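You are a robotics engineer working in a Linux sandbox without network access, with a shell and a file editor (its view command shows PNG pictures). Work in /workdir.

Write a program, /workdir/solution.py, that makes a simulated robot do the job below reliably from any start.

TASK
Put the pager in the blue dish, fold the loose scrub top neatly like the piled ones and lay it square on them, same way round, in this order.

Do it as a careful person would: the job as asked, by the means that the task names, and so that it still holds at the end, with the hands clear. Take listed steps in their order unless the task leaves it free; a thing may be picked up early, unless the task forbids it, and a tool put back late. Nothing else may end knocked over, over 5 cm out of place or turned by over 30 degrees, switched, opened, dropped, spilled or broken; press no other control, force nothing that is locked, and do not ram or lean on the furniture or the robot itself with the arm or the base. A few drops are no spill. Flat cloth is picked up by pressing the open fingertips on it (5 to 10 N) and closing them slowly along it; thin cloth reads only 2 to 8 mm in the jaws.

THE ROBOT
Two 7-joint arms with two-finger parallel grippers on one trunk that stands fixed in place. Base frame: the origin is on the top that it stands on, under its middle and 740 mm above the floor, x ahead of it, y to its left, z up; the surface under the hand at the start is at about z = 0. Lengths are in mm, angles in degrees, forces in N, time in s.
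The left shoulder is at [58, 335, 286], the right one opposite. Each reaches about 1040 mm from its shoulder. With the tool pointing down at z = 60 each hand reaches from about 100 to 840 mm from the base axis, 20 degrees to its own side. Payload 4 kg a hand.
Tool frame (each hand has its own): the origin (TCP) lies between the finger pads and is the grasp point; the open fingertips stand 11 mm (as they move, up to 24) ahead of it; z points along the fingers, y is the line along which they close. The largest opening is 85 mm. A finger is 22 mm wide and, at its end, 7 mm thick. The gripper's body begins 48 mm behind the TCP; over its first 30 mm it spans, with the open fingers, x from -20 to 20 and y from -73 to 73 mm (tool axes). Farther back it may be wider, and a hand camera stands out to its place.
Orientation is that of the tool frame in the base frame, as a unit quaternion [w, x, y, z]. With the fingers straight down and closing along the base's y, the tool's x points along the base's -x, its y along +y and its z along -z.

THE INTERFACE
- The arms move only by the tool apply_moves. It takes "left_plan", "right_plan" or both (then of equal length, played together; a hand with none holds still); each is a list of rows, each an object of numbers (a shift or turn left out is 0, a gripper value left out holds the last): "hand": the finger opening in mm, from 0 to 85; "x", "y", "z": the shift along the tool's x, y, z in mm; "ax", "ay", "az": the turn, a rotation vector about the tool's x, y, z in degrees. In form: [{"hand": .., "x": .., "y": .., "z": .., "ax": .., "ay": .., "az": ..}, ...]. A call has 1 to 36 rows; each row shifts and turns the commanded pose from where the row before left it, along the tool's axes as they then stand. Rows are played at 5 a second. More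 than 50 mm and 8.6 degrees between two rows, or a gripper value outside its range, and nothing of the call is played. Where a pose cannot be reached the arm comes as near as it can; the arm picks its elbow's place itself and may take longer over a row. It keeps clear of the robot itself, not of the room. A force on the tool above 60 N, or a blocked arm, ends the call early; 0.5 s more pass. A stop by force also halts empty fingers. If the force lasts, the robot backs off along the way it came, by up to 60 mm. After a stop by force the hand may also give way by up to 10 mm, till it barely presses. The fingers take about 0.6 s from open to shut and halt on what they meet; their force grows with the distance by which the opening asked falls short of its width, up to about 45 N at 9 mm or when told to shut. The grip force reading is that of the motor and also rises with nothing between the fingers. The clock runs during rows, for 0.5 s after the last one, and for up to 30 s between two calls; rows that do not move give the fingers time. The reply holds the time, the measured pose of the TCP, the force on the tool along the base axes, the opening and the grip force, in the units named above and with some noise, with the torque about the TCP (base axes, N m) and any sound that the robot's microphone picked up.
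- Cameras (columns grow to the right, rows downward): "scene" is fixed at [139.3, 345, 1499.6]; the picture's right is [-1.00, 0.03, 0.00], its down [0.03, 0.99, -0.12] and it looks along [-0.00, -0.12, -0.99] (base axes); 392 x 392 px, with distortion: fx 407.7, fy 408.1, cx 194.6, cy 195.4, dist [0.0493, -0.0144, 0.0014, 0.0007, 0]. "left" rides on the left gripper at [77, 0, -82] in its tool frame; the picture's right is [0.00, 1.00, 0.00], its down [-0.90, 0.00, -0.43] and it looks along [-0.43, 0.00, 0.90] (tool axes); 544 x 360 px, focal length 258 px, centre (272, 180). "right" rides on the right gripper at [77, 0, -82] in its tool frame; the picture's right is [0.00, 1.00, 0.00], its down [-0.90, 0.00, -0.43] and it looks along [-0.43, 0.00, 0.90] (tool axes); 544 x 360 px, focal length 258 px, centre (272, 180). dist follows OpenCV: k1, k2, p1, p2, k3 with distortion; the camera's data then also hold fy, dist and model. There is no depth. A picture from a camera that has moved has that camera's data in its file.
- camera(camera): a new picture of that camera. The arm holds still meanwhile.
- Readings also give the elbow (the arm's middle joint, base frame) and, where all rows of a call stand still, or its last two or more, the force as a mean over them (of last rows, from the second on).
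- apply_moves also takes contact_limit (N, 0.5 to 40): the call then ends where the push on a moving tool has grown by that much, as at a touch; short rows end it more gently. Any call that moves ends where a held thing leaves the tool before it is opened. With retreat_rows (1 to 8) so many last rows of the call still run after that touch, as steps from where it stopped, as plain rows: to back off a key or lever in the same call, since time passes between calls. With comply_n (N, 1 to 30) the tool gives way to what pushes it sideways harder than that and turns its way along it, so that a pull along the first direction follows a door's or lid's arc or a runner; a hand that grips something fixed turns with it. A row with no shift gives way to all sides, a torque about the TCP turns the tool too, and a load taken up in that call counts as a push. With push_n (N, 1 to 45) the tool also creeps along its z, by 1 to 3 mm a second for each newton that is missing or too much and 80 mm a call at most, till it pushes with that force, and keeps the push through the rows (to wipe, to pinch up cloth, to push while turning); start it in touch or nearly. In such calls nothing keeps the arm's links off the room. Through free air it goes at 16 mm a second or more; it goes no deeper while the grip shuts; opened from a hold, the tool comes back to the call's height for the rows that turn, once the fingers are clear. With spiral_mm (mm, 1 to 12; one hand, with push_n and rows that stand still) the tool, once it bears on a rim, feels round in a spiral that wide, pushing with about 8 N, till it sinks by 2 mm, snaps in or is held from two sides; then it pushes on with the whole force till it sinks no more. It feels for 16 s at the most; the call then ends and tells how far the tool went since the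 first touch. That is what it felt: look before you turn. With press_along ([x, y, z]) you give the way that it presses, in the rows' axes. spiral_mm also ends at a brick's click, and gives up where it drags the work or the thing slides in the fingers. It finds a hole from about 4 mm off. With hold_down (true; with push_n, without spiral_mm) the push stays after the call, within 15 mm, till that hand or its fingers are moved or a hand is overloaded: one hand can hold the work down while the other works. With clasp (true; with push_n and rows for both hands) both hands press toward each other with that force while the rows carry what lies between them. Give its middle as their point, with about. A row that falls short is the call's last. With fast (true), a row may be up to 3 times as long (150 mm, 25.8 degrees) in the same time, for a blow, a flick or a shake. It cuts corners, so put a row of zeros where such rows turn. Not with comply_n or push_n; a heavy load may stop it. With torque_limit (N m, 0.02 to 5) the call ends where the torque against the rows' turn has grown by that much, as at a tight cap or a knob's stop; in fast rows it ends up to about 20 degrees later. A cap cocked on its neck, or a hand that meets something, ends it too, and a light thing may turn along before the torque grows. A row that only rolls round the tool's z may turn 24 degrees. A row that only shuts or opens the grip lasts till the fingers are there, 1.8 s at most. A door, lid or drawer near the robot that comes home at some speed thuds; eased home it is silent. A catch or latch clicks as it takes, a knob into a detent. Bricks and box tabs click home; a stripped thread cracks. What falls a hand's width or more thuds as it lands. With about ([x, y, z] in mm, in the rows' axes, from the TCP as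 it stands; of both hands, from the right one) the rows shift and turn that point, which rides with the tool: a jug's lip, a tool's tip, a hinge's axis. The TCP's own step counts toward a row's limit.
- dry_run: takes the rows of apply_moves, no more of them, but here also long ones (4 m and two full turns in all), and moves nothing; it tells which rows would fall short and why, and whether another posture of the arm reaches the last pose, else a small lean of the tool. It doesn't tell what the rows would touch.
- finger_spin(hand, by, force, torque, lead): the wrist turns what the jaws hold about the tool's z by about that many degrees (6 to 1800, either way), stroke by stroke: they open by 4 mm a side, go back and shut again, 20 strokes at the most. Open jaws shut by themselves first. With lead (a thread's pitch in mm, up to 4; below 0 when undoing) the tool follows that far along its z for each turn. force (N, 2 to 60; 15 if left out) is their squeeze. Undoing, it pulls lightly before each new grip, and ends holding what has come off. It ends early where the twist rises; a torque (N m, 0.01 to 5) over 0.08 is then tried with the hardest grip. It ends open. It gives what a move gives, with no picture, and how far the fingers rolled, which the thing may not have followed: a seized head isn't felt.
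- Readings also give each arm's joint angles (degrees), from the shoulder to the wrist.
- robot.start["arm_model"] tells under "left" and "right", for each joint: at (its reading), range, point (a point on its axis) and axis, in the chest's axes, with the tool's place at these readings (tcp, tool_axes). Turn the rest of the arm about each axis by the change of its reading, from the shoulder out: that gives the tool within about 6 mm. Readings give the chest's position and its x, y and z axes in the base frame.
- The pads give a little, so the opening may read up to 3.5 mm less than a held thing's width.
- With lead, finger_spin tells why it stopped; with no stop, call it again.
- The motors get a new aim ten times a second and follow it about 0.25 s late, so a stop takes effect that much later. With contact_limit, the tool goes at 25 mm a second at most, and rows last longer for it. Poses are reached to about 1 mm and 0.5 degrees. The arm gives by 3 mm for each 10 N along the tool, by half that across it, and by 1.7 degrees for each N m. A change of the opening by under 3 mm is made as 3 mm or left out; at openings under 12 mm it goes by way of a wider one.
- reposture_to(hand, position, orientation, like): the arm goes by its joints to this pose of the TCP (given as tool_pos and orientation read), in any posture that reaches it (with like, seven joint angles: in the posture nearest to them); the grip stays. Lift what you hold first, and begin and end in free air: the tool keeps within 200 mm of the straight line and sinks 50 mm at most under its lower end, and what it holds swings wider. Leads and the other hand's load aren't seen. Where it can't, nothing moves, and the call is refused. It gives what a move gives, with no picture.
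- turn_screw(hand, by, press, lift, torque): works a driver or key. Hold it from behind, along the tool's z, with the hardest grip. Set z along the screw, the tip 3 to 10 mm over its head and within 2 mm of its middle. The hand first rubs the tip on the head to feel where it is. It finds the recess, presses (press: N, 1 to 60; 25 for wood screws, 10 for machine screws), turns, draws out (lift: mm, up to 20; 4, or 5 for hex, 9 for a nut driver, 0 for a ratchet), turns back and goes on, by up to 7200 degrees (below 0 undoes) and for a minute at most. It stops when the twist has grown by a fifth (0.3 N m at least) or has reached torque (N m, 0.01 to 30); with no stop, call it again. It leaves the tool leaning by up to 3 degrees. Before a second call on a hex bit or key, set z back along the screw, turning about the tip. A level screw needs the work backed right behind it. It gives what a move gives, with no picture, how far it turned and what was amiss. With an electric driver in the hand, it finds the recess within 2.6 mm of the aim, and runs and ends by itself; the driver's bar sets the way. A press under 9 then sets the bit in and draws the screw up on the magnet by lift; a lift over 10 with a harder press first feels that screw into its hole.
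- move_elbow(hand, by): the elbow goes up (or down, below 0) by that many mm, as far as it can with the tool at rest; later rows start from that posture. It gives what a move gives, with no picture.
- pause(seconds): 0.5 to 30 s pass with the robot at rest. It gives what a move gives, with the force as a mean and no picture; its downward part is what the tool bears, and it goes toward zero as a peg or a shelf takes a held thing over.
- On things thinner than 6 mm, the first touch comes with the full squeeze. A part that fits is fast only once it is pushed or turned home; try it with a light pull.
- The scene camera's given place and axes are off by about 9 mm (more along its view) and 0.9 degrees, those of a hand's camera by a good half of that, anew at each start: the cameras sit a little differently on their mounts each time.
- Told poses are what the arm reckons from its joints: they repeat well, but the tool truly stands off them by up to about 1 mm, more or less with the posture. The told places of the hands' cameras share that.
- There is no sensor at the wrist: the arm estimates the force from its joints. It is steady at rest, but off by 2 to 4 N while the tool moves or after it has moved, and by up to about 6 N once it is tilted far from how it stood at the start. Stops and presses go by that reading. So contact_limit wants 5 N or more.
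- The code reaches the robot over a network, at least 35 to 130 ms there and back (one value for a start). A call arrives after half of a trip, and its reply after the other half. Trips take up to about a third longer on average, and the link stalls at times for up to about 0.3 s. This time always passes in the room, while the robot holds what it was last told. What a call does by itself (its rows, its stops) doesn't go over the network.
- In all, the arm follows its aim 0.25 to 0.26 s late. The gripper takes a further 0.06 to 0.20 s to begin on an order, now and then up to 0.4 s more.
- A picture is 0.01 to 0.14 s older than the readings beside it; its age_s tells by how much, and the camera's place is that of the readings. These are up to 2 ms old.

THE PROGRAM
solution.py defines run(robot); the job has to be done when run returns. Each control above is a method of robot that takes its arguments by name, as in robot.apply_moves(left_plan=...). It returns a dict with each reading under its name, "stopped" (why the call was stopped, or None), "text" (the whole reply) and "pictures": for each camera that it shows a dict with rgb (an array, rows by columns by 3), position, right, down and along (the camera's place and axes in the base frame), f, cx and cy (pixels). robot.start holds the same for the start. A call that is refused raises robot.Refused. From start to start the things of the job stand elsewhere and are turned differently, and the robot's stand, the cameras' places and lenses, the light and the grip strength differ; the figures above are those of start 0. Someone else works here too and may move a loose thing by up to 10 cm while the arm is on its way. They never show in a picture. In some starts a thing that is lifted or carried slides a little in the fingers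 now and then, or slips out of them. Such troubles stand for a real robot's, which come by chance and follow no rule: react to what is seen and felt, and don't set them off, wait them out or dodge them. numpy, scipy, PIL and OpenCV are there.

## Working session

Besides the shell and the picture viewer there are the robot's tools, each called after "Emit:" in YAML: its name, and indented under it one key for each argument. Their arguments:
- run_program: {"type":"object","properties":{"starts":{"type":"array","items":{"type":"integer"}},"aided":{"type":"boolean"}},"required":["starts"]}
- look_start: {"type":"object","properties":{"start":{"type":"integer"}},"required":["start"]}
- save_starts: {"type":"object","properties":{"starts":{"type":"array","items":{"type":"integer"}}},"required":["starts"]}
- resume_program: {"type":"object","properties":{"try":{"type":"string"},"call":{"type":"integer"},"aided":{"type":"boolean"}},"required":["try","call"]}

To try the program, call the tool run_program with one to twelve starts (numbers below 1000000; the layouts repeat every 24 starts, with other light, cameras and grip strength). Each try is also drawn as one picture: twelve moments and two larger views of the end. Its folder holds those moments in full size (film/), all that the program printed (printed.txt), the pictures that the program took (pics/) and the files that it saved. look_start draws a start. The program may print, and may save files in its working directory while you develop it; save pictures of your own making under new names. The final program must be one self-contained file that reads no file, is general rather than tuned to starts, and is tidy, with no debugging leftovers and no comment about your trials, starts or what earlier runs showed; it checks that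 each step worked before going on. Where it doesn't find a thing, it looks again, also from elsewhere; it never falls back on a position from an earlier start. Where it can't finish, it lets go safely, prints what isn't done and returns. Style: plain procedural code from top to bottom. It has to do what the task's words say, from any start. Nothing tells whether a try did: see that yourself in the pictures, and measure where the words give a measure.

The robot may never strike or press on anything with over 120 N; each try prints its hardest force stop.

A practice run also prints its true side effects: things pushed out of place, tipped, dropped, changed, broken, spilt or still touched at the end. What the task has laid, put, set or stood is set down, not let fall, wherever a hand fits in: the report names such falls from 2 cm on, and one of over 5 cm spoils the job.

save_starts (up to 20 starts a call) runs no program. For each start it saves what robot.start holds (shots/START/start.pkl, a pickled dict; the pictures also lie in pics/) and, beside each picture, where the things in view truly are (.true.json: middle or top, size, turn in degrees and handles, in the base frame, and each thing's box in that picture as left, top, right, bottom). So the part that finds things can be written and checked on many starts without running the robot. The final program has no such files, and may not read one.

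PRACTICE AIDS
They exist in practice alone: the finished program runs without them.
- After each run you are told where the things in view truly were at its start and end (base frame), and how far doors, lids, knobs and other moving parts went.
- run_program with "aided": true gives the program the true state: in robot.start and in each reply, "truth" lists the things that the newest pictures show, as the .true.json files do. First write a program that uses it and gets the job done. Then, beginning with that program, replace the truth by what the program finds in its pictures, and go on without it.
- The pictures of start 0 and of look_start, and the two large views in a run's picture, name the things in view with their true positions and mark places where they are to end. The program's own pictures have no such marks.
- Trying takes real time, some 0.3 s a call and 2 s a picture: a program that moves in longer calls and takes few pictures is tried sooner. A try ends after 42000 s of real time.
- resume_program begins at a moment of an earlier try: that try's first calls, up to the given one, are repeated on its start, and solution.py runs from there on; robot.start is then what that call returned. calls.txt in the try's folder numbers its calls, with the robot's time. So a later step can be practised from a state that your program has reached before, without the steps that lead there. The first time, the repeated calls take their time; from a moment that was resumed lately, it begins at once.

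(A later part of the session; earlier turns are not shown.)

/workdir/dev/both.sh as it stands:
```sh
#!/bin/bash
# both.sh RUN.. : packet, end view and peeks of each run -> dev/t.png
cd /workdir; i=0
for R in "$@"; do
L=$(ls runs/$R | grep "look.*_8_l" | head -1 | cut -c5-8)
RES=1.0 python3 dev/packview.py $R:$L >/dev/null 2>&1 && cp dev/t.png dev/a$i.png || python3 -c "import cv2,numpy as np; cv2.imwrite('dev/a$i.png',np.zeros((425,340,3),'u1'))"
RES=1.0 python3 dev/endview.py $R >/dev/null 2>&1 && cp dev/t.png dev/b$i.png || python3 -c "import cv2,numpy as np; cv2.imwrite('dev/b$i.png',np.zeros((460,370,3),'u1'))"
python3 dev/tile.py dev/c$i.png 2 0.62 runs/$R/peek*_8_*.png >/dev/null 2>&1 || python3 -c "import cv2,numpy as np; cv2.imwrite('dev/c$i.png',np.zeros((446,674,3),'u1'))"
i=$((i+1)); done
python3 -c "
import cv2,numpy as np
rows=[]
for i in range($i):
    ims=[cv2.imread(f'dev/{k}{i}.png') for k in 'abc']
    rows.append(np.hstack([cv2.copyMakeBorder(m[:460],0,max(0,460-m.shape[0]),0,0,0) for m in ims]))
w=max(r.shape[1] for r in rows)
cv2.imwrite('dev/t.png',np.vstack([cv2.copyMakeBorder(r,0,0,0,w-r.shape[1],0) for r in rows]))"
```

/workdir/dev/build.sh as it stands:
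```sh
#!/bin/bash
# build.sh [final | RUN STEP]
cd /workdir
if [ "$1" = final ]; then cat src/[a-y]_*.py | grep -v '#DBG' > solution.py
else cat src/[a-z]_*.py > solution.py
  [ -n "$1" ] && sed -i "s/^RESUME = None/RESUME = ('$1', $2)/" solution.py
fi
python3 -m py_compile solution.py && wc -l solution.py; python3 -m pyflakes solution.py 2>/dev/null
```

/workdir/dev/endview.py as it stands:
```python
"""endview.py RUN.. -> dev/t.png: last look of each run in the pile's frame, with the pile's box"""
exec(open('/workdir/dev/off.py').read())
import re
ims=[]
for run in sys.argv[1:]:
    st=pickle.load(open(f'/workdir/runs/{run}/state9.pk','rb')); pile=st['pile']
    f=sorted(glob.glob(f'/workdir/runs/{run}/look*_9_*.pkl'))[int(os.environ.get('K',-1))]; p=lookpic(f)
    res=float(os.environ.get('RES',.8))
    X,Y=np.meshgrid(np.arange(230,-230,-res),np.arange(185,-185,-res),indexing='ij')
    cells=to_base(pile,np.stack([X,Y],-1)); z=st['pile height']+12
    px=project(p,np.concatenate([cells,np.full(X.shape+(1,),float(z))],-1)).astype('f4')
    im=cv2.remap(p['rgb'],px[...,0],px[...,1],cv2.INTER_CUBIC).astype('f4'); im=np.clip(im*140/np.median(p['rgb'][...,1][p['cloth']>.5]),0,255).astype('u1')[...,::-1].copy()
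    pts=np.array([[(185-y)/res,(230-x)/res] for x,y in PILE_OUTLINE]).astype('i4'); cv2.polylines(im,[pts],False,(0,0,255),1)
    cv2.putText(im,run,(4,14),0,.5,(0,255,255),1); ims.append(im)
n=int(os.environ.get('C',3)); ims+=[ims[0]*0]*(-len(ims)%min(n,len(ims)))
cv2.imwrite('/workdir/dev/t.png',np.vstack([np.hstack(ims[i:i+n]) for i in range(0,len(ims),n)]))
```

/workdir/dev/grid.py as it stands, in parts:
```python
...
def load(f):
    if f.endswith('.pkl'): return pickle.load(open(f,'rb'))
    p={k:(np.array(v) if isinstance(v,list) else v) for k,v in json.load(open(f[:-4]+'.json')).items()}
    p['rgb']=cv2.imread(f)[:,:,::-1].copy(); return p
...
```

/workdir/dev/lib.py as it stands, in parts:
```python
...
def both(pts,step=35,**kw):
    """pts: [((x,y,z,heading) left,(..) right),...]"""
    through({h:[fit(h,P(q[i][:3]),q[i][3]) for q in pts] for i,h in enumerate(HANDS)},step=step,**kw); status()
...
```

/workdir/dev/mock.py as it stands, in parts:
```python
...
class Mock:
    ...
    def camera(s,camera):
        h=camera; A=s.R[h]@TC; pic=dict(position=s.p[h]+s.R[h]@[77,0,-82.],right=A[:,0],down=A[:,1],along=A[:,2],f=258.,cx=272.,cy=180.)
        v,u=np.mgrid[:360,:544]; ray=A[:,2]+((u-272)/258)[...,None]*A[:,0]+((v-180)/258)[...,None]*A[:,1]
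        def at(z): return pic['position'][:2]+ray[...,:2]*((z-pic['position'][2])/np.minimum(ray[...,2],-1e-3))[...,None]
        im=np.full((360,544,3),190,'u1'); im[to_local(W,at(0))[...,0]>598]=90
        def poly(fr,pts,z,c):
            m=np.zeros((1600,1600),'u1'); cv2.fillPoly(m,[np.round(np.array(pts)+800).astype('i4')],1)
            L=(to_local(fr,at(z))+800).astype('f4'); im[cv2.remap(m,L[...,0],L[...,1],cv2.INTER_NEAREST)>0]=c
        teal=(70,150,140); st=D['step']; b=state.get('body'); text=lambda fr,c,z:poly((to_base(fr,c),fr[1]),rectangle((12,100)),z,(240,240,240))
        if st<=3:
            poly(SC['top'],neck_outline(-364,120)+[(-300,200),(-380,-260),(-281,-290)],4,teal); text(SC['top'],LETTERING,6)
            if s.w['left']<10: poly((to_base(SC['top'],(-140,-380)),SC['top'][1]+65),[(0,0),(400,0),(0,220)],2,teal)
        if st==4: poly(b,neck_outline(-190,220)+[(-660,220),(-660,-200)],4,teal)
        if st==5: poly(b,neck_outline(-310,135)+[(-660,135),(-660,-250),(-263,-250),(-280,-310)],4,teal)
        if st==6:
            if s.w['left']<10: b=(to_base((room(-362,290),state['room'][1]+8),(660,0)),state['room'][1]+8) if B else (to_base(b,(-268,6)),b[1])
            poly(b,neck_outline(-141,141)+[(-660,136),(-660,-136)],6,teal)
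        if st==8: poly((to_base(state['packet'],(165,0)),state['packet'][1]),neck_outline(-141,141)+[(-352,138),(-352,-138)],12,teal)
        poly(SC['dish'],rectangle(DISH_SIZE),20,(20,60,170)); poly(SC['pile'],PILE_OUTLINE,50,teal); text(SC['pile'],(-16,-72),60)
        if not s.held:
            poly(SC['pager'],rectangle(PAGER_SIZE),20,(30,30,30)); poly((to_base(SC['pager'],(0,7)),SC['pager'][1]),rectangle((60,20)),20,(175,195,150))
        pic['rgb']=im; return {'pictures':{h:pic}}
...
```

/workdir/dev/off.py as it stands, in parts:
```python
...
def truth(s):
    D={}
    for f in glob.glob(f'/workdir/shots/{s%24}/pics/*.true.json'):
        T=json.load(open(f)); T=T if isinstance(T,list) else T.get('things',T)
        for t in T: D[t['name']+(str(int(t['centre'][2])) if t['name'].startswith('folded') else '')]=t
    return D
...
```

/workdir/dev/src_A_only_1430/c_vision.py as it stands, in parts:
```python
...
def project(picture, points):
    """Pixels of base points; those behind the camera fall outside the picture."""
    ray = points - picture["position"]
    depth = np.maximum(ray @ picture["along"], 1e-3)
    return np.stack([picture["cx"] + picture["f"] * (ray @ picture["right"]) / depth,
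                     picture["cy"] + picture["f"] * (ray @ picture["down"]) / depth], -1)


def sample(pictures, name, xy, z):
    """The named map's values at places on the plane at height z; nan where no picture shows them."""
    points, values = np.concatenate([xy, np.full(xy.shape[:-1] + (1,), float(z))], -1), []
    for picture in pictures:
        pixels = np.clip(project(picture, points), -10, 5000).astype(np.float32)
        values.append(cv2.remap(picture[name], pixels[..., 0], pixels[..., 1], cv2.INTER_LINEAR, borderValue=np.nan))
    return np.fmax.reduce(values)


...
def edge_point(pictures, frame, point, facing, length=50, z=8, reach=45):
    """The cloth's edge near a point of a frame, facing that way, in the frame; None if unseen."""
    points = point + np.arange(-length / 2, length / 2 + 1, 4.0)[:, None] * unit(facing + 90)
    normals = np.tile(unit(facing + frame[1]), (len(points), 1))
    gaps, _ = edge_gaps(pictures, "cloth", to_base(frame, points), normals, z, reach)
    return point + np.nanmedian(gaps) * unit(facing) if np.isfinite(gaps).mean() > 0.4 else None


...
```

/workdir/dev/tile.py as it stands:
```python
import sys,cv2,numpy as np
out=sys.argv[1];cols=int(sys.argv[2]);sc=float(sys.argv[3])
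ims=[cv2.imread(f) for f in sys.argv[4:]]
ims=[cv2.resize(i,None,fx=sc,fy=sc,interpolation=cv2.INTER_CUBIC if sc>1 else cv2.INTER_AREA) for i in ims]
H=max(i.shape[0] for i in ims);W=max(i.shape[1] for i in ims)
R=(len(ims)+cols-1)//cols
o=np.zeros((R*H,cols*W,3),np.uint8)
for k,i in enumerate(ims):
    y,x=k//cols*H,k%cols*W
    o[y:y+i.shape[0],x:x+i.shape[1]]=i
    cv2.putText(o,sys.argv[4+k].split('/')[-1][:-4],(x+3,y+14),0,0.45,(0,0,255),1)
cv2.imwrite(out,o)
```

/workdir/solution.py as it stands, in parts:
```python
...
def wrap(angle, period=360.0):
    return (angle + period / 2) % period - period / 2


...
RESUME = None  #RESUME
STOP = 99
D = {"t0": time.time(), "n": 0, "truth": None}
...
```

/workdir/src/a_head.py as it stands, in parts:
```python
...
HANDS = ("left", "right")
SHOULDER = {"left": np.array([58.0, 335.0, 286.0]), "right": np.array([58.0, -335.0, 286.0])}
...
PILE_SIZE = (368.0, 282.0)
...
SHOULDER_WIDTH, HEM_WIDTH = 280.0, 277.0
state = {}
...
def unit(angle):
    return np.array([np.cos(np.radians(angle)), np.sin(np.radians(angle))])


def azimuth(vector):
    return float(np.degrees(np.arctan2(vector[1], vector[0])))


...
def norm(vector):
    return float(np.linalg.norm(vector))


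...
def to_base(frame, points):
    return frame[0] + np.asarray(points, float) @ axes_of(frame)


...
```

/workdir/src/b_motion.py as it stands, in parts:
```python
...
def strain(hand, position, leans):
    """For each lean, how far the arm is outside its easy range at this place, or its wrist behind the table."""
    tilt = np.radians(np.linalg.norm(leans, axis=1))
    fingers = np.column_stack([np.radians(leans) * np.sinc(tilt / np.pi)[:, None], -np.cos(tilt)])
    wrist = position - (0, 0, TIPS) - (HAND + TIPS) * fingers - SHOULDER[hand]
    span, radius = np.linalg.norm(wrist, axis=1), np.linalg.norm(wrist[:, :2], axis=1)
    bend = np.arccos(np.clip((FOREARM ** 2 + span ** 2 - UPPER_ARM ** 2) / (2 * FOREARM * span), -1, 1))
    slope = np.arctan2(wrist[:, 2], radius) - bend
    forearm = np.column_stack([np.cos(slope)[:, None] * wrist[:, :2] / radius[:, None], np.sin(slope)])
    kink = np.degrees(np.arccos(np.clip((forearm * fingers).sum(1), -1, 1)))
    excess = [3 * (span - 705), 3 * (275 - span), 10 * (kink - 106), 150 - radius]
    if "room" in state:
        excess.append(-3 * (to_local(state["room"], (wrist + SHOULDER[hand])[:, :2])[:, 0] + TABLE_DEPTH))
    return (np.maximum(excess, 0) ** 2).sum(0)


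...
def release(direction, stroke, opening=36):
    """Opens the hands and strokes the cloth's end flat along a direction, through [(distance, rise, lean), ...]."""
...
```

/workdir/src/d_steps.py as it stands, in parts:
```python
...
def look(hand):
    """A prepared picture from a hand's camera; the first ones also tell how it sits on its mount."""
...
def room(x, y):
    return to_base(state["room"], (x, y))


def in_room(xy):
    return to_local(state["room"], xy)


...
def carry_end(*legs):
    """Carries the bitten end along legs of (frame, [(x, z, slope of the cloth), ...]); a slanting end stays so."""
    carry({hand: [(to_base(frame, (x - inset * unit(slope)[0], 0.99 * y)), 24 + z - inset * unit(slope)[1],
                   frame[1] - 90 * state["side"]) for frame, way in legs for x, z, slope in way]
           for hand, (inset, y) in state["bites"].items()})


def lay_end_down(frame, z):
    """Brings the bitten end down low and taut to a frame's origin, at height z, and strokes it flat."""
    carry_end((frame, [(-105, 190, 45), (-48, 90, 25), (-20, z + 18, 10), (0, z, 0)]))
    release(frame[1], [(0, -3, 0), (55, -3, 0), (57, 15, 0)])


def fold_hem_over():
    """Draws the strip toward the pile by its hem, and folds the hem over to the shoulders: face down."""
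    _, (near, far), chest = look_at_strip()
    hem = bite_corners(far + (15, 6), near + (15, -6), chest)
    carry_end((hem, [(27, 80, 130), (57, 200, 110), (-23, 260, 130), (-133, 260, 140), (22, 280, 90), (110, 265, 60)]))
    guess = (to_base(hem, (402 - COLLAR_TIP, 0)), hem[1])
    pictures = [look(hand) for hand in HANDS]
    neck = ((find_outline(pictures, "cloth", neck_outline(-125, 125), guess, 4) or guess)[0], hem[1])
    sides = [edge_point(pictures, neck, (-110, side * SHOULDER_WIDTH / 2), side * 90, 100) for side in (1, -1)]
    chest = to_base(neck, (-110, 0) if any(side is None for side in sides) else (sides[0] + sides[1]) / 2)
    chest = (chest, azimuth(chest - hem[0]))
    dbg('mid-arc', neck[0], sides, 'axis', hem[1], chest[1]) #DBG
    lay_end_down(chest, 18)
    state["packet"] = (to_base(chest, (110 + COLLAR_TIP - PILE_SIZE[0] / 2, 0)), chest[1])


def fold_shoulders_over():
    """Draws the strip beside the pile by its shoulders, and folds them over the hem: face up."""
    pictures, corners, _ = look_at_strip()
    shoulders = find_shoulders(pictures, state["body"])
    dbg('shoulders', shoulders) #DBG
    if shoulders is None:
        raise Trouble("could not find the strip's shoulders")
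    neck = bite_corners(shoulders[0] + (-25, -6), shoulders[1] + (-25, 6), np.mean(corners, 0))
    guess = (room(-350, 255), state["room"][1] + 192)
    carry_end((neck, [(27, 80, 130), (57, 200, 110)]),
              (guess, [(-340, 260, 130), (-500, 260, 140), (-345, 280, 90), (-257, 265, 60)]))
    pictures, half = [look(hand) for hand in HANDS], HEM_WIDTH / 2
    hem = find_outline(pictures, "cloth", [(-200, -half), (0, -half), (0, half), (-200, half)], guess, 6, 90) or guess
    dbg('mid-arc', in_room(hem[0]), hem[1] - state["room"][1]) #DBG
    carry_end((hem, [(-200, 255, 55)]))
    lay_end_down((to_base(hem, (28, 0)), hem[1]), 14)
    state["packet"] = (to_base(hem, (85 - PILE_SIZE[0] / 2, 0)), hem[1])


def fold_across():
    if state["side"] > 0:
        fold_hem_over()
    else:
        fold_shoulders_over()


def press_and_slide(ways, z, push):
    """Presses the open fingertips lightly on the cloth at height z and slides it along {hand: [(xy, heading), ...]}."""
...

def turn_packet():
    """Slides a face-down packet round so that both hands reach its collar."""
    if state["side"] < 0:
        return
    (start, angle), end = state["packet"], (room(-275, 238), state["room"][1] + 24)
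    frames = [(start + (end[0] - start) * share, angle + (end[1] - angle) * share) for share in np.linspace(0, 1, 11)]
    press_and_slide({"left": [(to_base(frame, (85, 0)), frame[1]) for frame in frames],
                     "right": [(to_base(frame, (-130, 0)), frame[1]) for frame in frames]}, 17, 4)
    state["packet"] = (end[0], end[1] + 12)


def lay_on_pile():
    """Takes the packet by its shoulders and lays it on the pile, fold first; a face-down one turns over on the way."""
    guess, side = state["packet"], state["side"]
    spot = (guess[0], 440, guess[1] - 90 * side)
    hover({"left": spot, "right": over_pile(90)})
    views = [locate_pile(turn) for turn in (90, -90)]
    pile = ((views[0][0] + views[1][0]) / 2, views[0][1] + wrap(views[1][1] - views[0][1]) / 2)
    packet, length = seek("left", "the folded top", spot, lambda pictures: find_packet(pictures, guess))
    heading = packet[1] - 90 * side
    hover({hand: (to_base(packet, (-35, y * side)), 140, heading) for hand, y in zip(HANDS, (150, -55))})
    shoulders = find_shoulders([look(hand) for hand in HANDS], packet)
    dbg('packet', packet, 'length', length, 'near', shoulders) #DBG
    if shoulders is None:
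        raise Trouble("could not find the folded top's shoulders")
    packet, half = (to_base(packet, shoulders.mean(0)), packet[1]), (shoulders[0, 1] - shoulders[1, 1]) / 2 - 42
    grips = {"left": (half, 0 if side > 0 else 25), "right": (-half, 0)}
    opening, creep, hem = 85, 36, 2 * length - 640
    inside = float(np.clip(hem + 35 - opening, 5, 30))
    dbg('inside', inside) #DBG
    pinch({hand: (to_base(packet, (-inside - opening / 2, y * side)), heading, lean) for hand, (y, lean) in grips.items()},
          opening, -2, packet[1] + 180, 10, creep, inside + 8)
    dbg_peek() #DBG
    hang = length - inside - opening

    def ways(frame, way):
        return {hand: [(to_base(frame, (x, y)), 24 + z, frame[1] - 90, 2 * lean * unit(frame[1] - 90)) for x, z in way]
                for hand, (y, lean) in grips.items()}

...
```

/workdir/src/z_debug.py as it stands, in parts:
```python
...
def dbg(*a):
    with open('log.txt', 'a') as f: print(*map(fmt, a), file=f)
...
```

```bash
cd /workdir && python3 - <<'EOF'
def sub(path, old, new):
    s=open(path).read(); assert s.count(old)==1, (path, old, s.count(old)); open(path,'w').write(s.replace(old,new))
M='src/b_motion.py'; V='src/c_vision.py'; S='src/d_steps.py'
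sub(M,'span - 705','span - 711')
sub(V,'''    """The named map's values at places on the plane at height z; nan where no picture shows them."""
    points, values = np.concatenate([xy, np.full(xy.shape[:-1] + (1,), float(z))], -1), []
    for picture in pictures:
        pixels = np.clip(project(picture, points), -10, 5000).astype(np.float32)
        values.append(cv2.remap(picture[name], pixels[..., 0], pixels[..., 1], cv2.INTER_LINEAR, borderValue=np.nan))
    return np.fmax.reduce(values)
''','''    """The named map's values at places at height z, each from the nearest camera that shows it; else nan."""
    points = np.concatenate([xy, np.full(xy.shape[:-1] + (1,), float(z))], -1)
    values, nearest = np.full(xy.shape[:-1], np.nan, np.float32), np.inf
    for picture in pictures:
        pixels = np.clip(project(picture, points), -10, 5000).astype(np.float32)
        seen = cv2.remap(picture[name], pixels[..., 0], pixels[..., 1], cv2.INTER_LINEAR, borderValue=np.nan)
        distance = np.where(np.isnan(seen), np.inf, np.linalg.norm(points - picture["position"], axis=-1))
        values, nearest = np.where(distance < nearest, seen, values), np.minimum(distance, nearest)
    return values
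''')
s=open(S).read()
a=s.index('def lay_end_down'); b=s.index('def fold_hem_over')
s=s[:a]+'''def lay_end_down(frame, way):
    """Brings the bitten end down low and taut along a way, and strokes it flat."""
    carry_end((frame, way))
    release(frame[1], [(0, -3, 0), (55, -3, 0), (57, 15, 0)])


'''+s[b:]
s=s.replace("lay_end_down(chest, 18)","lay_end_down(chest, [(-105, 190, 45), (-48, 90, 25), (-20, 36, 10), (0, 18, 0)])")
a=s.index('    guess = (room(-350, 255)'); b=s.index('def fold_across')
s=s[:a]+'''    guess = (room(-375, 212), state["room"][1] + 192)
    carry_end((neck, [(-15, 50, 150)]),
              (guess, [(-420, 80, 140), (-575, 100, 130), (-450, 130, 100), (-340, 110, 50), (-170, 100, 25)]))
    pictures = [look(hand) for hand in HANDS]
    sides = [edge_point(pictures, guess, (-70, side * HEM_WIDTH / 2), side * 90, 80, 10, 70) for side in (1, -1)]
    end = edge_point(pictures, guess, (0, 0), 0, 220, 6, 70)
    hem = to_base(guess, (0 if end is None else end[0], 0 if any(side is None for side in sides) else sum(sides)[1] / 2))
    hem = (hem, azimuth(hem - to_base(guess, (-575, 0))))
    dbg('mid-arc', sides, end, in_room(hem[0]), hem[1] - state["room"][1]) #DBG
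    lay_end_down(hem, [(-60, 80, 25), (-15, 55, 20), (8, 32, 10), (28, 14, 0)])
    state["packet"] = (to_base(hem, (85 - PILE_SIZE[0] / 2, 0)), hem[1])


'''+s[b:]
s=s.replace('''"""Draws the strip beside the pile by its shoulders, and folds them over the hem: face up."""''','''"""Draws the strip beside the pile by its shoulders, and folds them over the hem: face up.

    The hands stay low, or the sleeves would fall open.
    """''')
s=s.replace('''grips = {"left": (half, 0 if side > 0 else 25), "right": (-half, 0)}''','''grips = {"left": (half, 0) if side > 0 else (half + 8, 46), "right": (-half, 0)}''')
s=s.replace("2 * lean * unit(frame[1] - 90)","lean * unit(frame[1] - 90)")
open(S,'w').write(s)
s=open('dev/mock.py').read()
s=s.replace("room(-362,290)","room(-382,230)")
open('dev/mock.py','w').write(s)
EOF
for L in 15 3; do python3 dev/mock.py B $L > /tmp/m.txt 2>&1; sed -n '/== 6/,$p' /tmp/m.txt | grep -v "outline\|^strip\|^ \[\|^should" | sed 's/F\[0, 0, 0\] j3=0//g' | cut -c1-130; done; python3 dev/mock.py | tail -1; dev/build.sh 046_start64 6
```

```text
== 6 folding it across calls 60 t=108/5
neck [368.8 160.6] -0
  pinch t=116/5  |l [235, 161, 27] w4  |r [495, 106, 26] w4 
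      ! right [ 586. -197.  124.] strain 0 lean 34 [ 0. -0.] rel 66
  carried t=122/5  |l [363, -53, 124] w4  |r [586, -197, 124] w4 
mid-arc ([-70. 126.] [ -70. -150.]) [6.5 0. ] [-383.9  222.4] -169.2
  carried t=125/5  |l [243, -215, 38] w4  |r [463, -364, 38] w4 
== 7 turning the packet calls 75 t=128/5
== 8 laying it on the pile calls 75 t=128/5
pile [ 725.1 -489.9] 239
      ! right [ 625. -468.  440.] strain 0 lean 13 [9. 3.] rel 162
pile [ 725.5 -490.1] 239
  packet L 371 W 280 283 [[   2.5  141.5]
packet ([ 331.6 -321. ] -124.3) length 352.2 near [[  -2.5  141.5]
inside 14.43
      ! left [ 261. -206.   22.] strain 0 lean 50 [ 44. -18.] rel 38
      ! left [ 282. -176.   22.] strain 0 lean 47 [ 44. -18.] rel 35
  pinch t=149/6  |l [282, -176, 22] w4  |r [465, -302, 21] w4 
      ! left [357. -66. 418.] strain 0 lean 46 [ 38. -26.] rel 31
  carried t=152/6  |l [357, -66, 418] w4  |r [540, -192, 424] w4 
      ! left [ 533. -172.  448.] strain 0 lean 46 [ 39. -25.] rel 18
  carried t=153/6  |l [533, -172, 448] w4  |r [713, -292, 453] w4 
      ! left [ 579. -490.   97.] strain 0 lean 63 [ 45. -44.] rel 27
      ! right [ 767. -608.  108.] strain 0 lean 44 [10. -6.] rel 35
  carried t=159/6  |l [579, -490, 97] w4  |r [767, -608, 108] w4 
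      ! left [ 553. -534.   97.] strain 44 lean 63 [ 45. -44.] rel 29
      ! left [ 553. -534.  182.] strain 38 lean 63 [ 45. -44.] rel 29
== 9 checking that it lies square calls 96 t=162/6
      ! left [373. -11. 300.] strain 0 lean 61 [-0. -0.] rel 36
      ! right [ 625. -468.  440.] strain 10 lean 11 [9. 3.] rel 162
lettering [-4.9 -2.6] 0.1608 overhang [-12.1   2.4]
The pager is in the dish and the folded top lies on the pile.
== 6 folding it across calls 60 t=107/5
neck [348.4 151.1] 0
  pinch t=116/5  |l [216, 142, 28] w4  |r [478, 106, 26] w4 
      ! right [ 623. -234.  124.] strain 0 lean 36 [ 0. -0.] rel 62
  carried t=122/5  |l [400, -90, 124] w4  |r [623, -234, 124] w4 
mid-arc ([-70. 126.] [ -70. -150.]) [6.5 0. ] [-383.9  222.4] -169.2
  carried t=124/5  |l [280, -252, 38] w4  |r [500, -401, 38] w4 
== 7 turning the packet calls 75 t=128/5
== 8 laying it on the pile calls 75 t=128/5
pile [ 774.2 -483.9] 231
pile [ 775.  -484.2] 231
  packet L 372 W 279 282 [[   3.5  141.5]
packet ([ 368.1 -359.1] -124.2) length 353.5 near [[  -3.5  141.5]
inside 16.92
      ! left [ 300. -241.   22.] strain 0 lean 50 [ 44. -18.] rel 36
      ! left [ 320. -211.   22.] strain 0 lean 47 [ 44. -18.] rel 33
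  pinch t=148/6  |l [320, -211, 22] w4  |r [504, -337, 21] w4 
      ! left [ 395. -101.  418.] strain 0 lean 46 [ 38. -26.] rel 30
  carried t=151/6  |l [395, -101, 418] w4  |r [578, -226, 424] w4 
      ! left [ 592. -187.  448.] strain 0 lean 46 [ 37. -27.] rel 16
      ! right [ 761. -319.  452.] strain 0 lean 28 [28. -0.] rel 44
  carried t=153/6  |l [592, -187, 448] w4  |r [761, -319, 452] w4 
      ! left [ 630. -463.   96.] strain 0 lean 64 [ 42. -47.] rel 15
      ! right [ 798. -606.  106.] strain 0 lean 56 [16. -4.] rel 37
  carried t=159/6  |l [630, -463, 96] w4  |r [798, -606, 106] w4 
      ! left [ 597. -504.   96.] strain 3 lean 63 [ 42. -47.] rel 18
      ! left [ 597. -504.  181.] strain 0 lean 63 [ 42. -47.] rel 18
== 9 checking that it lies square calls 96 t=162/6
      ! left [410. -48. 300.] strain 0 lean 60 [-0. -0.] rel 39
lettering [-4.1 -2.9] 0.245 overhang [-12.7   3.4]
The pager is in the dish and the folded top lies on the pile.
The pager is in the dish and the folded top lies on the pile.
1234 solution.py
```

```bash
cd /workdir && python3 - <<'EOF'
exec(open('/workdir/dev/off.py').read())
for s in range(24):
    T=truth(s); p=T.get('pager')
    if p is None: print(s,'-'); continue
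    w=np.array(p['centre'][:2])-SHOULDER['left'][:2]; po=-SHOULDER['left'][:2]; t=np.clip(w@po/(w@w),0,1)
    print(s,p['centre'][:2],p['yaw'],round(norm(t*w-po)),end=' | ')
EOF
echo; grep -l "x" runs/*/log.txt | while read f; do grep -H "^  pager" $f | head -1; done | awk '{print $1,$3,$4,$5}' | sed 's/runs\///; s/\/log.txt://' | tr '\n' ';'
```

```text
0 [153.0, -58.0] 83.0 135 | 1 [182.0, -93.0] 125.0 149 | 2 [195.0, -60.0] 152.0 165 | 3 [439.0, -435.0] -171.0 201 | 4 [280.0, -105.0] 110.0 203 | 5 [109.0, -15.0] 80.0 106 | 6 [127.0, -61.0] 81.0 115 | 7 [163.0, -39.0] 100.0 146 | 8 [64.0, -101.0] -114.0 63 | 9 [273.0, -113.0] 124.0 197 | 10 [166.0, -141.0] 131.0 131 | 11 [99.0, -69.0] 67.0 92 | 12 [103.0, -17.0] 86.0 100 | 13 [205.0, -90.0] 65.0 164 | 14 [136.0, -50.0] 125.0 123 | 15 [455.0, -462.0] -171.0 201 | 16 [467.0, -474.0] 148.0 203 | 17 [180.0, -106.0] 93.0 145 | 18 [178.0, -82.0] 89.0 148 | 19 [428.0, -456.0] 155.0 194 | 20 [114.0, -29.0] 87.0 108 | 21 [174.0, -117.0] 79.0 139 | 22 [78.0, -157.0] -135.0 72 | 23 [174.0, -60.0] 106.0 150 | 
026_start29 [106.3 -17.7] 80;026_start72 [154.3 -59.7] 84;028_start49 [182.7 -95.3] 126;028_start54 [127.7 -66.3] 81;039_start82 [ 167.7 -144.3];039_start92 [115.1 -30.9] 87;046_start82 [ 167.9 -144.1];
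```

```bash
cd /workdir && python3 - <<'EOF'
S='src/d_steps.py'
s=open(S).read()
a=s.index('def turn_packet'); b=s.index('def lay_on_pile')
s=s[:a]+'''def turn_packet():
    """Slides the folded top round so that both hands reach its collar, clear of the robot's post."""
    if state["side"] > 0:
        (x, y, turn), lag, presses = (-275, 238, 24), 12, (85, -130)
    else:
        (x, y, turn), lag, presses = (-160, 215, 172), 4, (-130, 80)
    start, angle = state["packet"]
    end, turn = room(x, y), wrap(state["room"][1] + turn - angle)
    frames = [(start + (end - start) * share, angle + turn * share) for share in np.linspace(0, 1, 11)]
    press_and_slide({hand: [(to_base(frame, (press, 0)), frame[1] + 90 * (state["side"] - 1)) for frame in frames]
                     for hand, press in zip(HANDS, presses)}, 17, 4)
    state["packet"] = (end, angle + turn + lag)


'''+s[b:]
s=s.replace("guess = (room(-375, 212)","guess = (room(-385, 232)").replace("(half + 8, 46)","(half + 8, 45)")
open(S,'w').write(s)
EOF
for L in 15; do python3 dev/mock.py B $L > /tmp/m.txt 2>&1; sed -n '/== 7/,/== 9/p' /tmp/m.txt | grep -v "outline\|^strip\|^ \[\|^should" | sed 's/F\[0, 0, 0\] j3=0//g' | cut -c1-130; done; python3 dev/mock.py | tail -1; dev/build.sh; sed -i 's/^STOP = 99/STOP = 1/' solution.py
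```

```text
== 7 turning the packet calls 75 t=128/5
  slid t=136/5  |l [636, -35, 36] w60.0  |r [468, -162, 36] w60.0 
== 8 laying it on the pile calls 79 t=136/5
pile [ 725.1 -489.9] 239
      ! right [ 625. -468.  440.] strain 0 lean 13 [9. 3.] rel 162
pile [ 725.5 -490.1] 239
  packet L 373 W 280 283 [[   1.5  143.5]
packet ([ 407.2 -221.1] -139.1) length 352.6 near [[  -2.5  142.5]
inside 15.28
      ! left [370. -92.  22.] strain 0 lean 49 [ 37. -27.] rel 7
      ! left [398. -69.  22.] strain 0 lean 46 [ 37. -27.] rel 5
  pinch t=158/6  |l [398, -69, 22] w4  |r [543, -237, 21] w4 
      ! left [498.  19. 418.] strain 0 lean 45 [ 29. -34.] rel 13
  carried t=161/6  |l [498, 19, 418] w4  |r [640, -150, 424] w4 
      ! left [ 603. -129.  448.] strain 0 lean 45 [ 34. -29.] rel 11
      ! right [ 764. -273.  452.] strain 0 lean 28 [28.  4.] rel 63
  carried t=163/6  |l [603, -129, 448] w4  |r [764, -273, 452] w4 
      ! left [ 580. -489.   97.] strain 0 lean 62 [ 43. -45.] rel 27
      ! right [ 767. -607.  108.] strain 0 lean 44 [10. -6.] rel 43
  carried t=168/6  |l [580, -489, 97] w4  |r [767, -607, 108] w4 
      ! left [ 553. -533.   97.] strain 34 lean 62 [ 43. -45.] rel 29
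      ! left [ 553. -533.  182.] strain 30 lean 62 [ 43. -45.] rel 29
== 9 checking that it lies square calls 100 t=172/6
The pager is in the dish and the folded top lies on the pile.
1237 solution.py
```

Emit:
run_program:
  starts: [32,46]
  aided: true

```text
start 32: the program ran to its end; ended at 38 s after 20 calls; force stops 0; side effects: none; picture: runs/047_start32/film.png
truly, at the start (base frame, mm): pager middle [64.0, -101.0, 10.0], turned -114.0 degrees; dish top [273.0, 624.0, 4.0], turned 103.0 degrees; teal scrub top middle [282.0, 264.0, 7.0], its own corners (two of the hem, then the upper outer ends) [[532.0, 401.0, 2.0], [331.0, -53.0, 2.0], [347.0, -42.0, 5.0], [233.0, 325.0, 9.0]], the middle of its top edge [467.0, 324.0, 6.0], 49% lying open; blue dish middle [273.0, 624.0, 13.0], turned 103.0 degrees; folded teal scrub top middle [398.0, -302.0, 49.0], turned 90.0 degrees; folded teal scrub top middle [388.0, -298.0, 29.0], turned 91.0 degrees; folded teal scrub top middle [381.0, -301.0, 9.0], turned 89.0 degrees
truly, at the end (base frame, mm): pager middle [276.0, 630.0, 14.0], turned 100.0 degrees; dish top [273.0, 624.0, 4.0], turned 103.0 degrees; teal scrub top middle [282.0, 264.0, 7.0], its own corners (two of the hem, then the upper outer ends) [[532.0, 401.0, 2.0], [331.0, -53.0, 2.0], [347.0, -42.0, 5.0], [233.0, 325.0, 9.0]], the middle of its top edge [467.0, 324.0, 6.0], 49% lying open; blue dish middle [273.0, 624.0, 13.0], turned 103.0 degrees; long red sample tube middle [497.0, -545.0, 59.0], turned 90.0 degrees; short yellow sample tube middle [497.0, -583.0, 46.0], turned 90.0 degrees; short yellow sample tube middle [497.0, -621.0, 46.0], turned 90.0 degrees; long red sample tube middle [497.0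, -659.0, 59.0], turned 90.0 degrees; folded teal scrub top middle [398.0, -302.0, 49.0], turned 90.0 degrees; folded teal scrub top middle [388.0, -298.0, 29.0], turned 91.0 degrees; short yellow sample tube middle [497.0, -697.0, 46.0], turned 90.0 degrees; folded teal scrub top middle [381.0, -301.0, 9.0], turned 89.0 degrees; rotor cross middle [342.0, -670.0, 23.0], turned 90.0 degrees; short yellow sample tube middle [497.0, -735.0, 46.0], turned 90.0 degrees
The pager is in the dish and the folded top lies on the pile.

start 46: the program ran to its end; ended at 37 s after 20 calls; force stops 0; side effects: none; picture: runs/047_start46/film.png
truly, at the start (base frame, mm): pager middle [78.0, -157.0, 10.0], turned -135.0 degrees; dish top [421.0, 606.0, 4.0], turned 59.0 degrees; teal scrub top middle [327.0, 241.0, 7.0], its own corners (two of the hem, then the upper outer ends) [[579.0, 374.0, 2.0], [370.0, -76.0, 2.0], [387.0, -66.0, 5.0], [279.0, 303.0, 9.0]], the middle of its top edge [513.0, 298.0, 6.0], 49% lying open; blue dish middle [421.0, 606.0, 13.0], turned 59.0 degrees; folded teal scrub top middle [400.0, -301.0, 49.0], turned 90.0 degrees; folded teal scrub top middle [391.0, -297.0, 29.0], turned 91.0 degrees
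truly, at the end (base frame, mm): pager middle [421.0, 609.0, 14.0], turned 58.0 degrees; dish top [422.0, 607.0, 4.0], turned 59.0 degrees; teal scrub top middle [327.0, 241.0, 7.0], its own corners (two of the hem, then the upper outer ends) [[579.0, 374.0, 2.0], [370.0, -76.0, 2.0], [387.0, -66.0, 5.0], [279.0, 303.0, 9.0]], the middle of its top edge [513.0, 298.0, 6.0], 49% lying open; blue dish middle [422.0, 607.0, 13.0], turned 59.0 degrees; long red sample tube middle [497.0, -545.0, 59.0], turned 90.0 degrees; short yellow sample tube middle [497.0, -583.0, 46.0], turned 90.0 degrees; short yellow sample tube middle [497.0, -621.0, 46.0], turned 90.0 degrees; long red sample tube middle [497.0, -659.0, 59.0], turned 90.0 degrees; folded teal scrub top middle [400.0, -301.0, 49.0], turned 90.0 degrees; folded teal scrub top middle [391.0, -297.0, 29.0], turned 91.0 degrees; short yellow sample tube middle [497.0, -697.0, 46.0], turned 90.0 degrees; folded teal scrub top middle [384.0, -300.0, 9.0], turned 88.0 degrees; rotor cross middle [342.0, -670.0, 23.0], turned 90.0 degrees; short yellow sample tube middle [497.0, -735.0, 46.0], turned 90.0 degrees
The pager is in the dish and the folded top lies on the pile.
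```

```bash
cd /workdir && grep -h "SHORT\|untwist\|->\|STOPPED\|pager \[" runs/047_start{32,46}/log.txt | cut -c1-150; dev/build.sh 046_start64 6
```

```text
  pager [ 62.4 -96.6] 243 0.84
   STOPPED stopped in row 4 (left hand): the force on the tool changed by as much as was asked; the c
  pager [277.9 629.6] 99 0.83
  pager [  76.2 -158.8] 225 0.85
   STOPPED stopped in row 4 (left hand): the force on the tool changed by as much as was asked; the c
  pager [420.9 610.9] 58 0.83
1237 solution.py
```

Emit:
resume_program:
  try: "046_start64"
  call: 63
  aided: true

```text
start 64: the program ran to its end; ended at 254 s after 43 calls; force stops 0; side effects: none; picture: runs/048_start64/film.png
truly, at the start (base frame, mm): pager middle [467.0, -474.0, 10.0], turned 148.0 degrees; dish top [76.0, 154.0, 4.0], turned 146.0 degrees; teal scrub top middle [306.0, -88.0, 7.0], its own corners (two of the hem, then the upper outer ends) [[390.0, 183.0, 2.0], [561.0, -282.0, 2.0], [565.0, -262.0, 5.0], [228.0, -79.0, 9.0]], the middle of its top edge [397.0, 83.0, 6.0], 49% lying open; folded teal scrub top middle [765.0, -453.0, 49.0], turned 144.0 degrees; folded teal scrub top middle [759.0, -459.0, 29.0], turned 145.0 degrees; folded teal scrub top middle [762.0, -469.0, 9.0], turned 142.0 degrees
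truly, at the end (base frame, mm): pager middle [77.0, 151.0, 14.0], turned -33.0 degrees; teal scrub top middle [783.0, -448.0, 74.0], its own corners (two of the hem, then the upper outer ends) [[745.0, -596.0, 78.0], [652.0, -527.0, 74.0], [782.0, -478.0, 83.0], [824.0, -436.0, 64.0]], the middle of its top edge [690.0, -566.0, 60.0], 26% lying open; folded teal scrub top middle [765.0, -453.0, 49.0], turned 144.0 degrees; folded teal scrub top middle [759.0, -459.0, 29.0], turned 145.0 degrees; folded teal scrub top middle [762.0, -469.0, 9.0], turned 142.0 degrees
Stopped: the top does not lie square on the pile. Not done: checking that it lies square.
```

```bash
cd /workdir; cat runs/048_start64/log.txt | grep -v "mount\|outline\|^strip" | sed 's/ F\[[^]]*\]//g' | cut -c1-170; python3 dev/endstat.py 048_start64; cat > dev/bview.sh <<'EOF'
#!/bin/bash
# bview.sh RUN : packet, end view, and the last peeks / mid-arc looks
cd /workdir; dev/both.sh $1; python3 - <<PY
import cv2,glob,pickle,numpy as np
R='runs/$1/'; pad=lambda m,h,w: cv2.copyMakeBorder(m[:h,:w],0,max(0,h-m.shape[0]),0,max(0,w-m.shape[1]),0)
ims=[pickle.load(open(f,'rb'))[0]['rgb'][:,:,::-1] for f in sorted(glob.glob(R+'look*_6_*.pkl'))[-2:]]+[cv2.imread(f) for f in sorted(glob.glob(R+'peek*_8_*'))]
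ims=[cv2.resize(m,(363,240),interpolation=cv2.INTER_AREA) for m in ims][-8:]; ims+=[ims[0]*0]*(8-len(ims))
cv2.imwrite('dev/t.png',np.hstack([pad(cv2.imread('dev/a0.png'),480,340),pad(cv2.imread('dev/b0.png'),480,370),np.vstack([np.hstack(ims[0:6:2]),np.hstack(ims[1:6:2])]),np.vstack(ims[6:])])[:,:])
PY
EOF
chmod +x dev/bview.sh; dev/bview.sh 048_start64
```

```text
== 6 folding it across calls 0 t=161/949
   TRUE H- (321 -510 20) H+ (195 -481 21) T+ (403 42 5) T- (390 44 31) neck (374 158 2) top 37
neck [374.9 155. ] -1.6
shoulders [[   5.5  152.5]
 [  -4.5 -140.5]]
  pinch t=178/1088  |l [230, 160, 28] w6.1 j3=-15 |r [504, 108, 28] w4.8 j3=-31
   TRUE H- (328 -497 21) H+ (198 -467 21) T+ (406 57 5) T- (394 59 30) neck (372 164 8) top 36
  carried t=186/1175  |l [346, -43, 122] w3.6 j3=-15 |r [583, -193, 118] w2.3 j3=-32
   TRUE H- (410 -316 21) H+ (300 -237 21) T+ (525 -110 34) T- (541 -39 10) neck (476 -90 96) top 135
mid-arc ([-70. 132.] [ -70. -156.]) [28.5  0. ] [-415.4  237.8] -169.1
  carried t=189/1214  |l [216, -227, 39] w3.6 j3=-13 |r [448, -378, 39] w2.3 j3=-27
== 7 turning the packet calls 15 t=194/1266
  slid t=202/1320  |l [647, -34, 26] w60.9 j3=3 |r [479, -162, 26] w60.9 j3=-42
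== 8 laying it on the pile calls 19 t=203/1334
   TRUE H- (451 -259 15) H+ (384 -166 17) T+ (517 -190 19) T- (556 -122 12) neck (409 -223 7) top 40
   CORNERS ((-143 -146 15) (160 -156 10) (165 122 9) (-146 124 19)) neck (172 -6) H ((165 48) (154 -65)) 0.28
pile [ 770.5 -454.3] 234.4
pile [ 756.9 -453.5] 234.3
  packet L 342 W 282 285 [[   3.5  143.5]
 [  14.5 -143.5]]
packet ([ 407.2 -218. ] -140.2) length 329.2 near [[  -2.5  142.5]
 [   4.5 -148.5]]
inside 5
  pinch t=228/1454  |l [385, -70, 27] w10.5 j3=27 |r [531, -245, 31] w10.5 j3=-12
   TRUE H- (504 -232 27) H+ (399 -136 23) T+ (521 -189 20) T- (561 -121 12) neck (445 -193 15) top 55
   CORNERS ((-142 -146 16) (93 -154 21) (110 121 37) (-147 126 19)) neck (126 -5) H ((107 62) (123 -78)) 0.23
   SHORT left 6.9 1.3 [497.   6. 424. -50.  29. -35.] (-36.4 30 -96.5 98 43.1 44 -19.3)
  carried t=233/1549  |l [492, 15, 413] w10.1 j3=-96 |r [635, -157, 419] w10.1 j3=-6
  carried t=235/1585  |l [622, -115, 448] w10.1 j3=-69 |r [779, -273, 452] w10.1 j3=-8
  carried t=241/1698  |l [616, -443, 99] w9.7 j3=-34 |r [800, -577, 106] w10.1 j3=-8
   TRUE H- (772 -570 96) H+ (653 -507 95) T+ (783 -478 83) T- (824 -436 64) neck (705 -545 79) top 133
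   TRUE H- (745 -596 78) H+ (652 -527 74) T+ (782 -478 83) T- (824 -436 64) neck (690 -566 60) top 114
== 9 checking that it lies square calls 40 t=245/1745
   untwist left [384. -12. 300.  -9.   0.   0.] (10.8 35.8 -64.9 78 32.4 85.3 -64.5)
   -> (45.7 22.9 -1.1 78.8 0.4 78.4 -37.8)
lettering [10.9 21.8] 16.74 overhang [-10.4  30.7]
048_start64   mid y [8. 8. 6.] turn -0.6 W [318. 314. 313.] fold [-170. -172. -164.] neck [146. 160. 152.] text 16.7 | packet fold [-321. -332. -329.] sh [ 5. -6.]
```

View /workdir/dev/t.png

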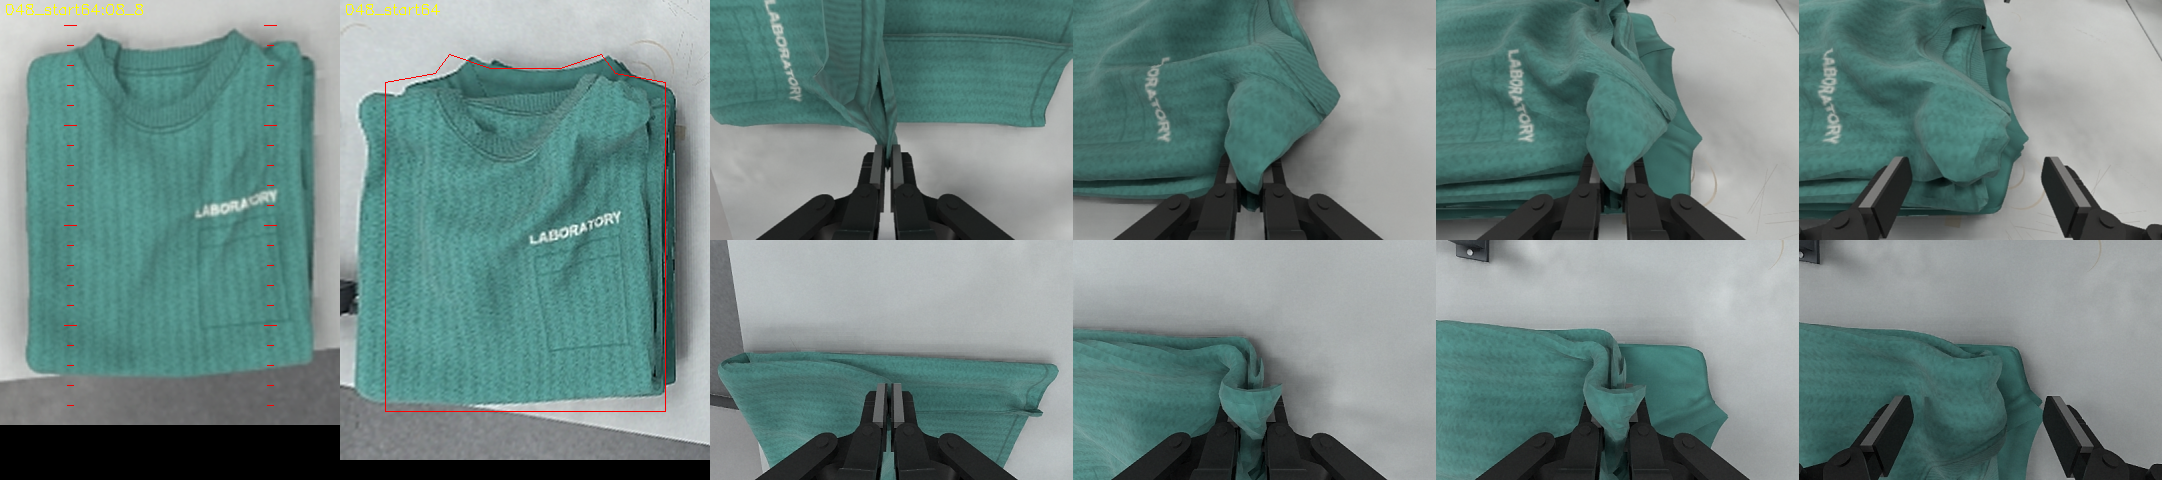

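```bash
cd /workdir; python3 - <<'EOF'
exec(open('/workdir/dev/off.py').read())
R='runs/048_start64/'
ps=sorted(glob.glob(R+'peek*_8_l*'))
e=pickle.load(open(sorted(glob.glob(R+'look*_9_*.pkl'))[-1],'rb'))[0]['rgb'][:,:,::-1]
ims=[cv2.imread(f) for f in ps]+[cv2.resize(e[30:210,140:412],(544,360),interpolation=cv2.INTER_CUBIC)]
cv2.imwrite('dev/t.png',np.vstack([np.hstack(ims[:2]),np.hstack(ims[2:])]))
EOF
```

```text
(no output)
```

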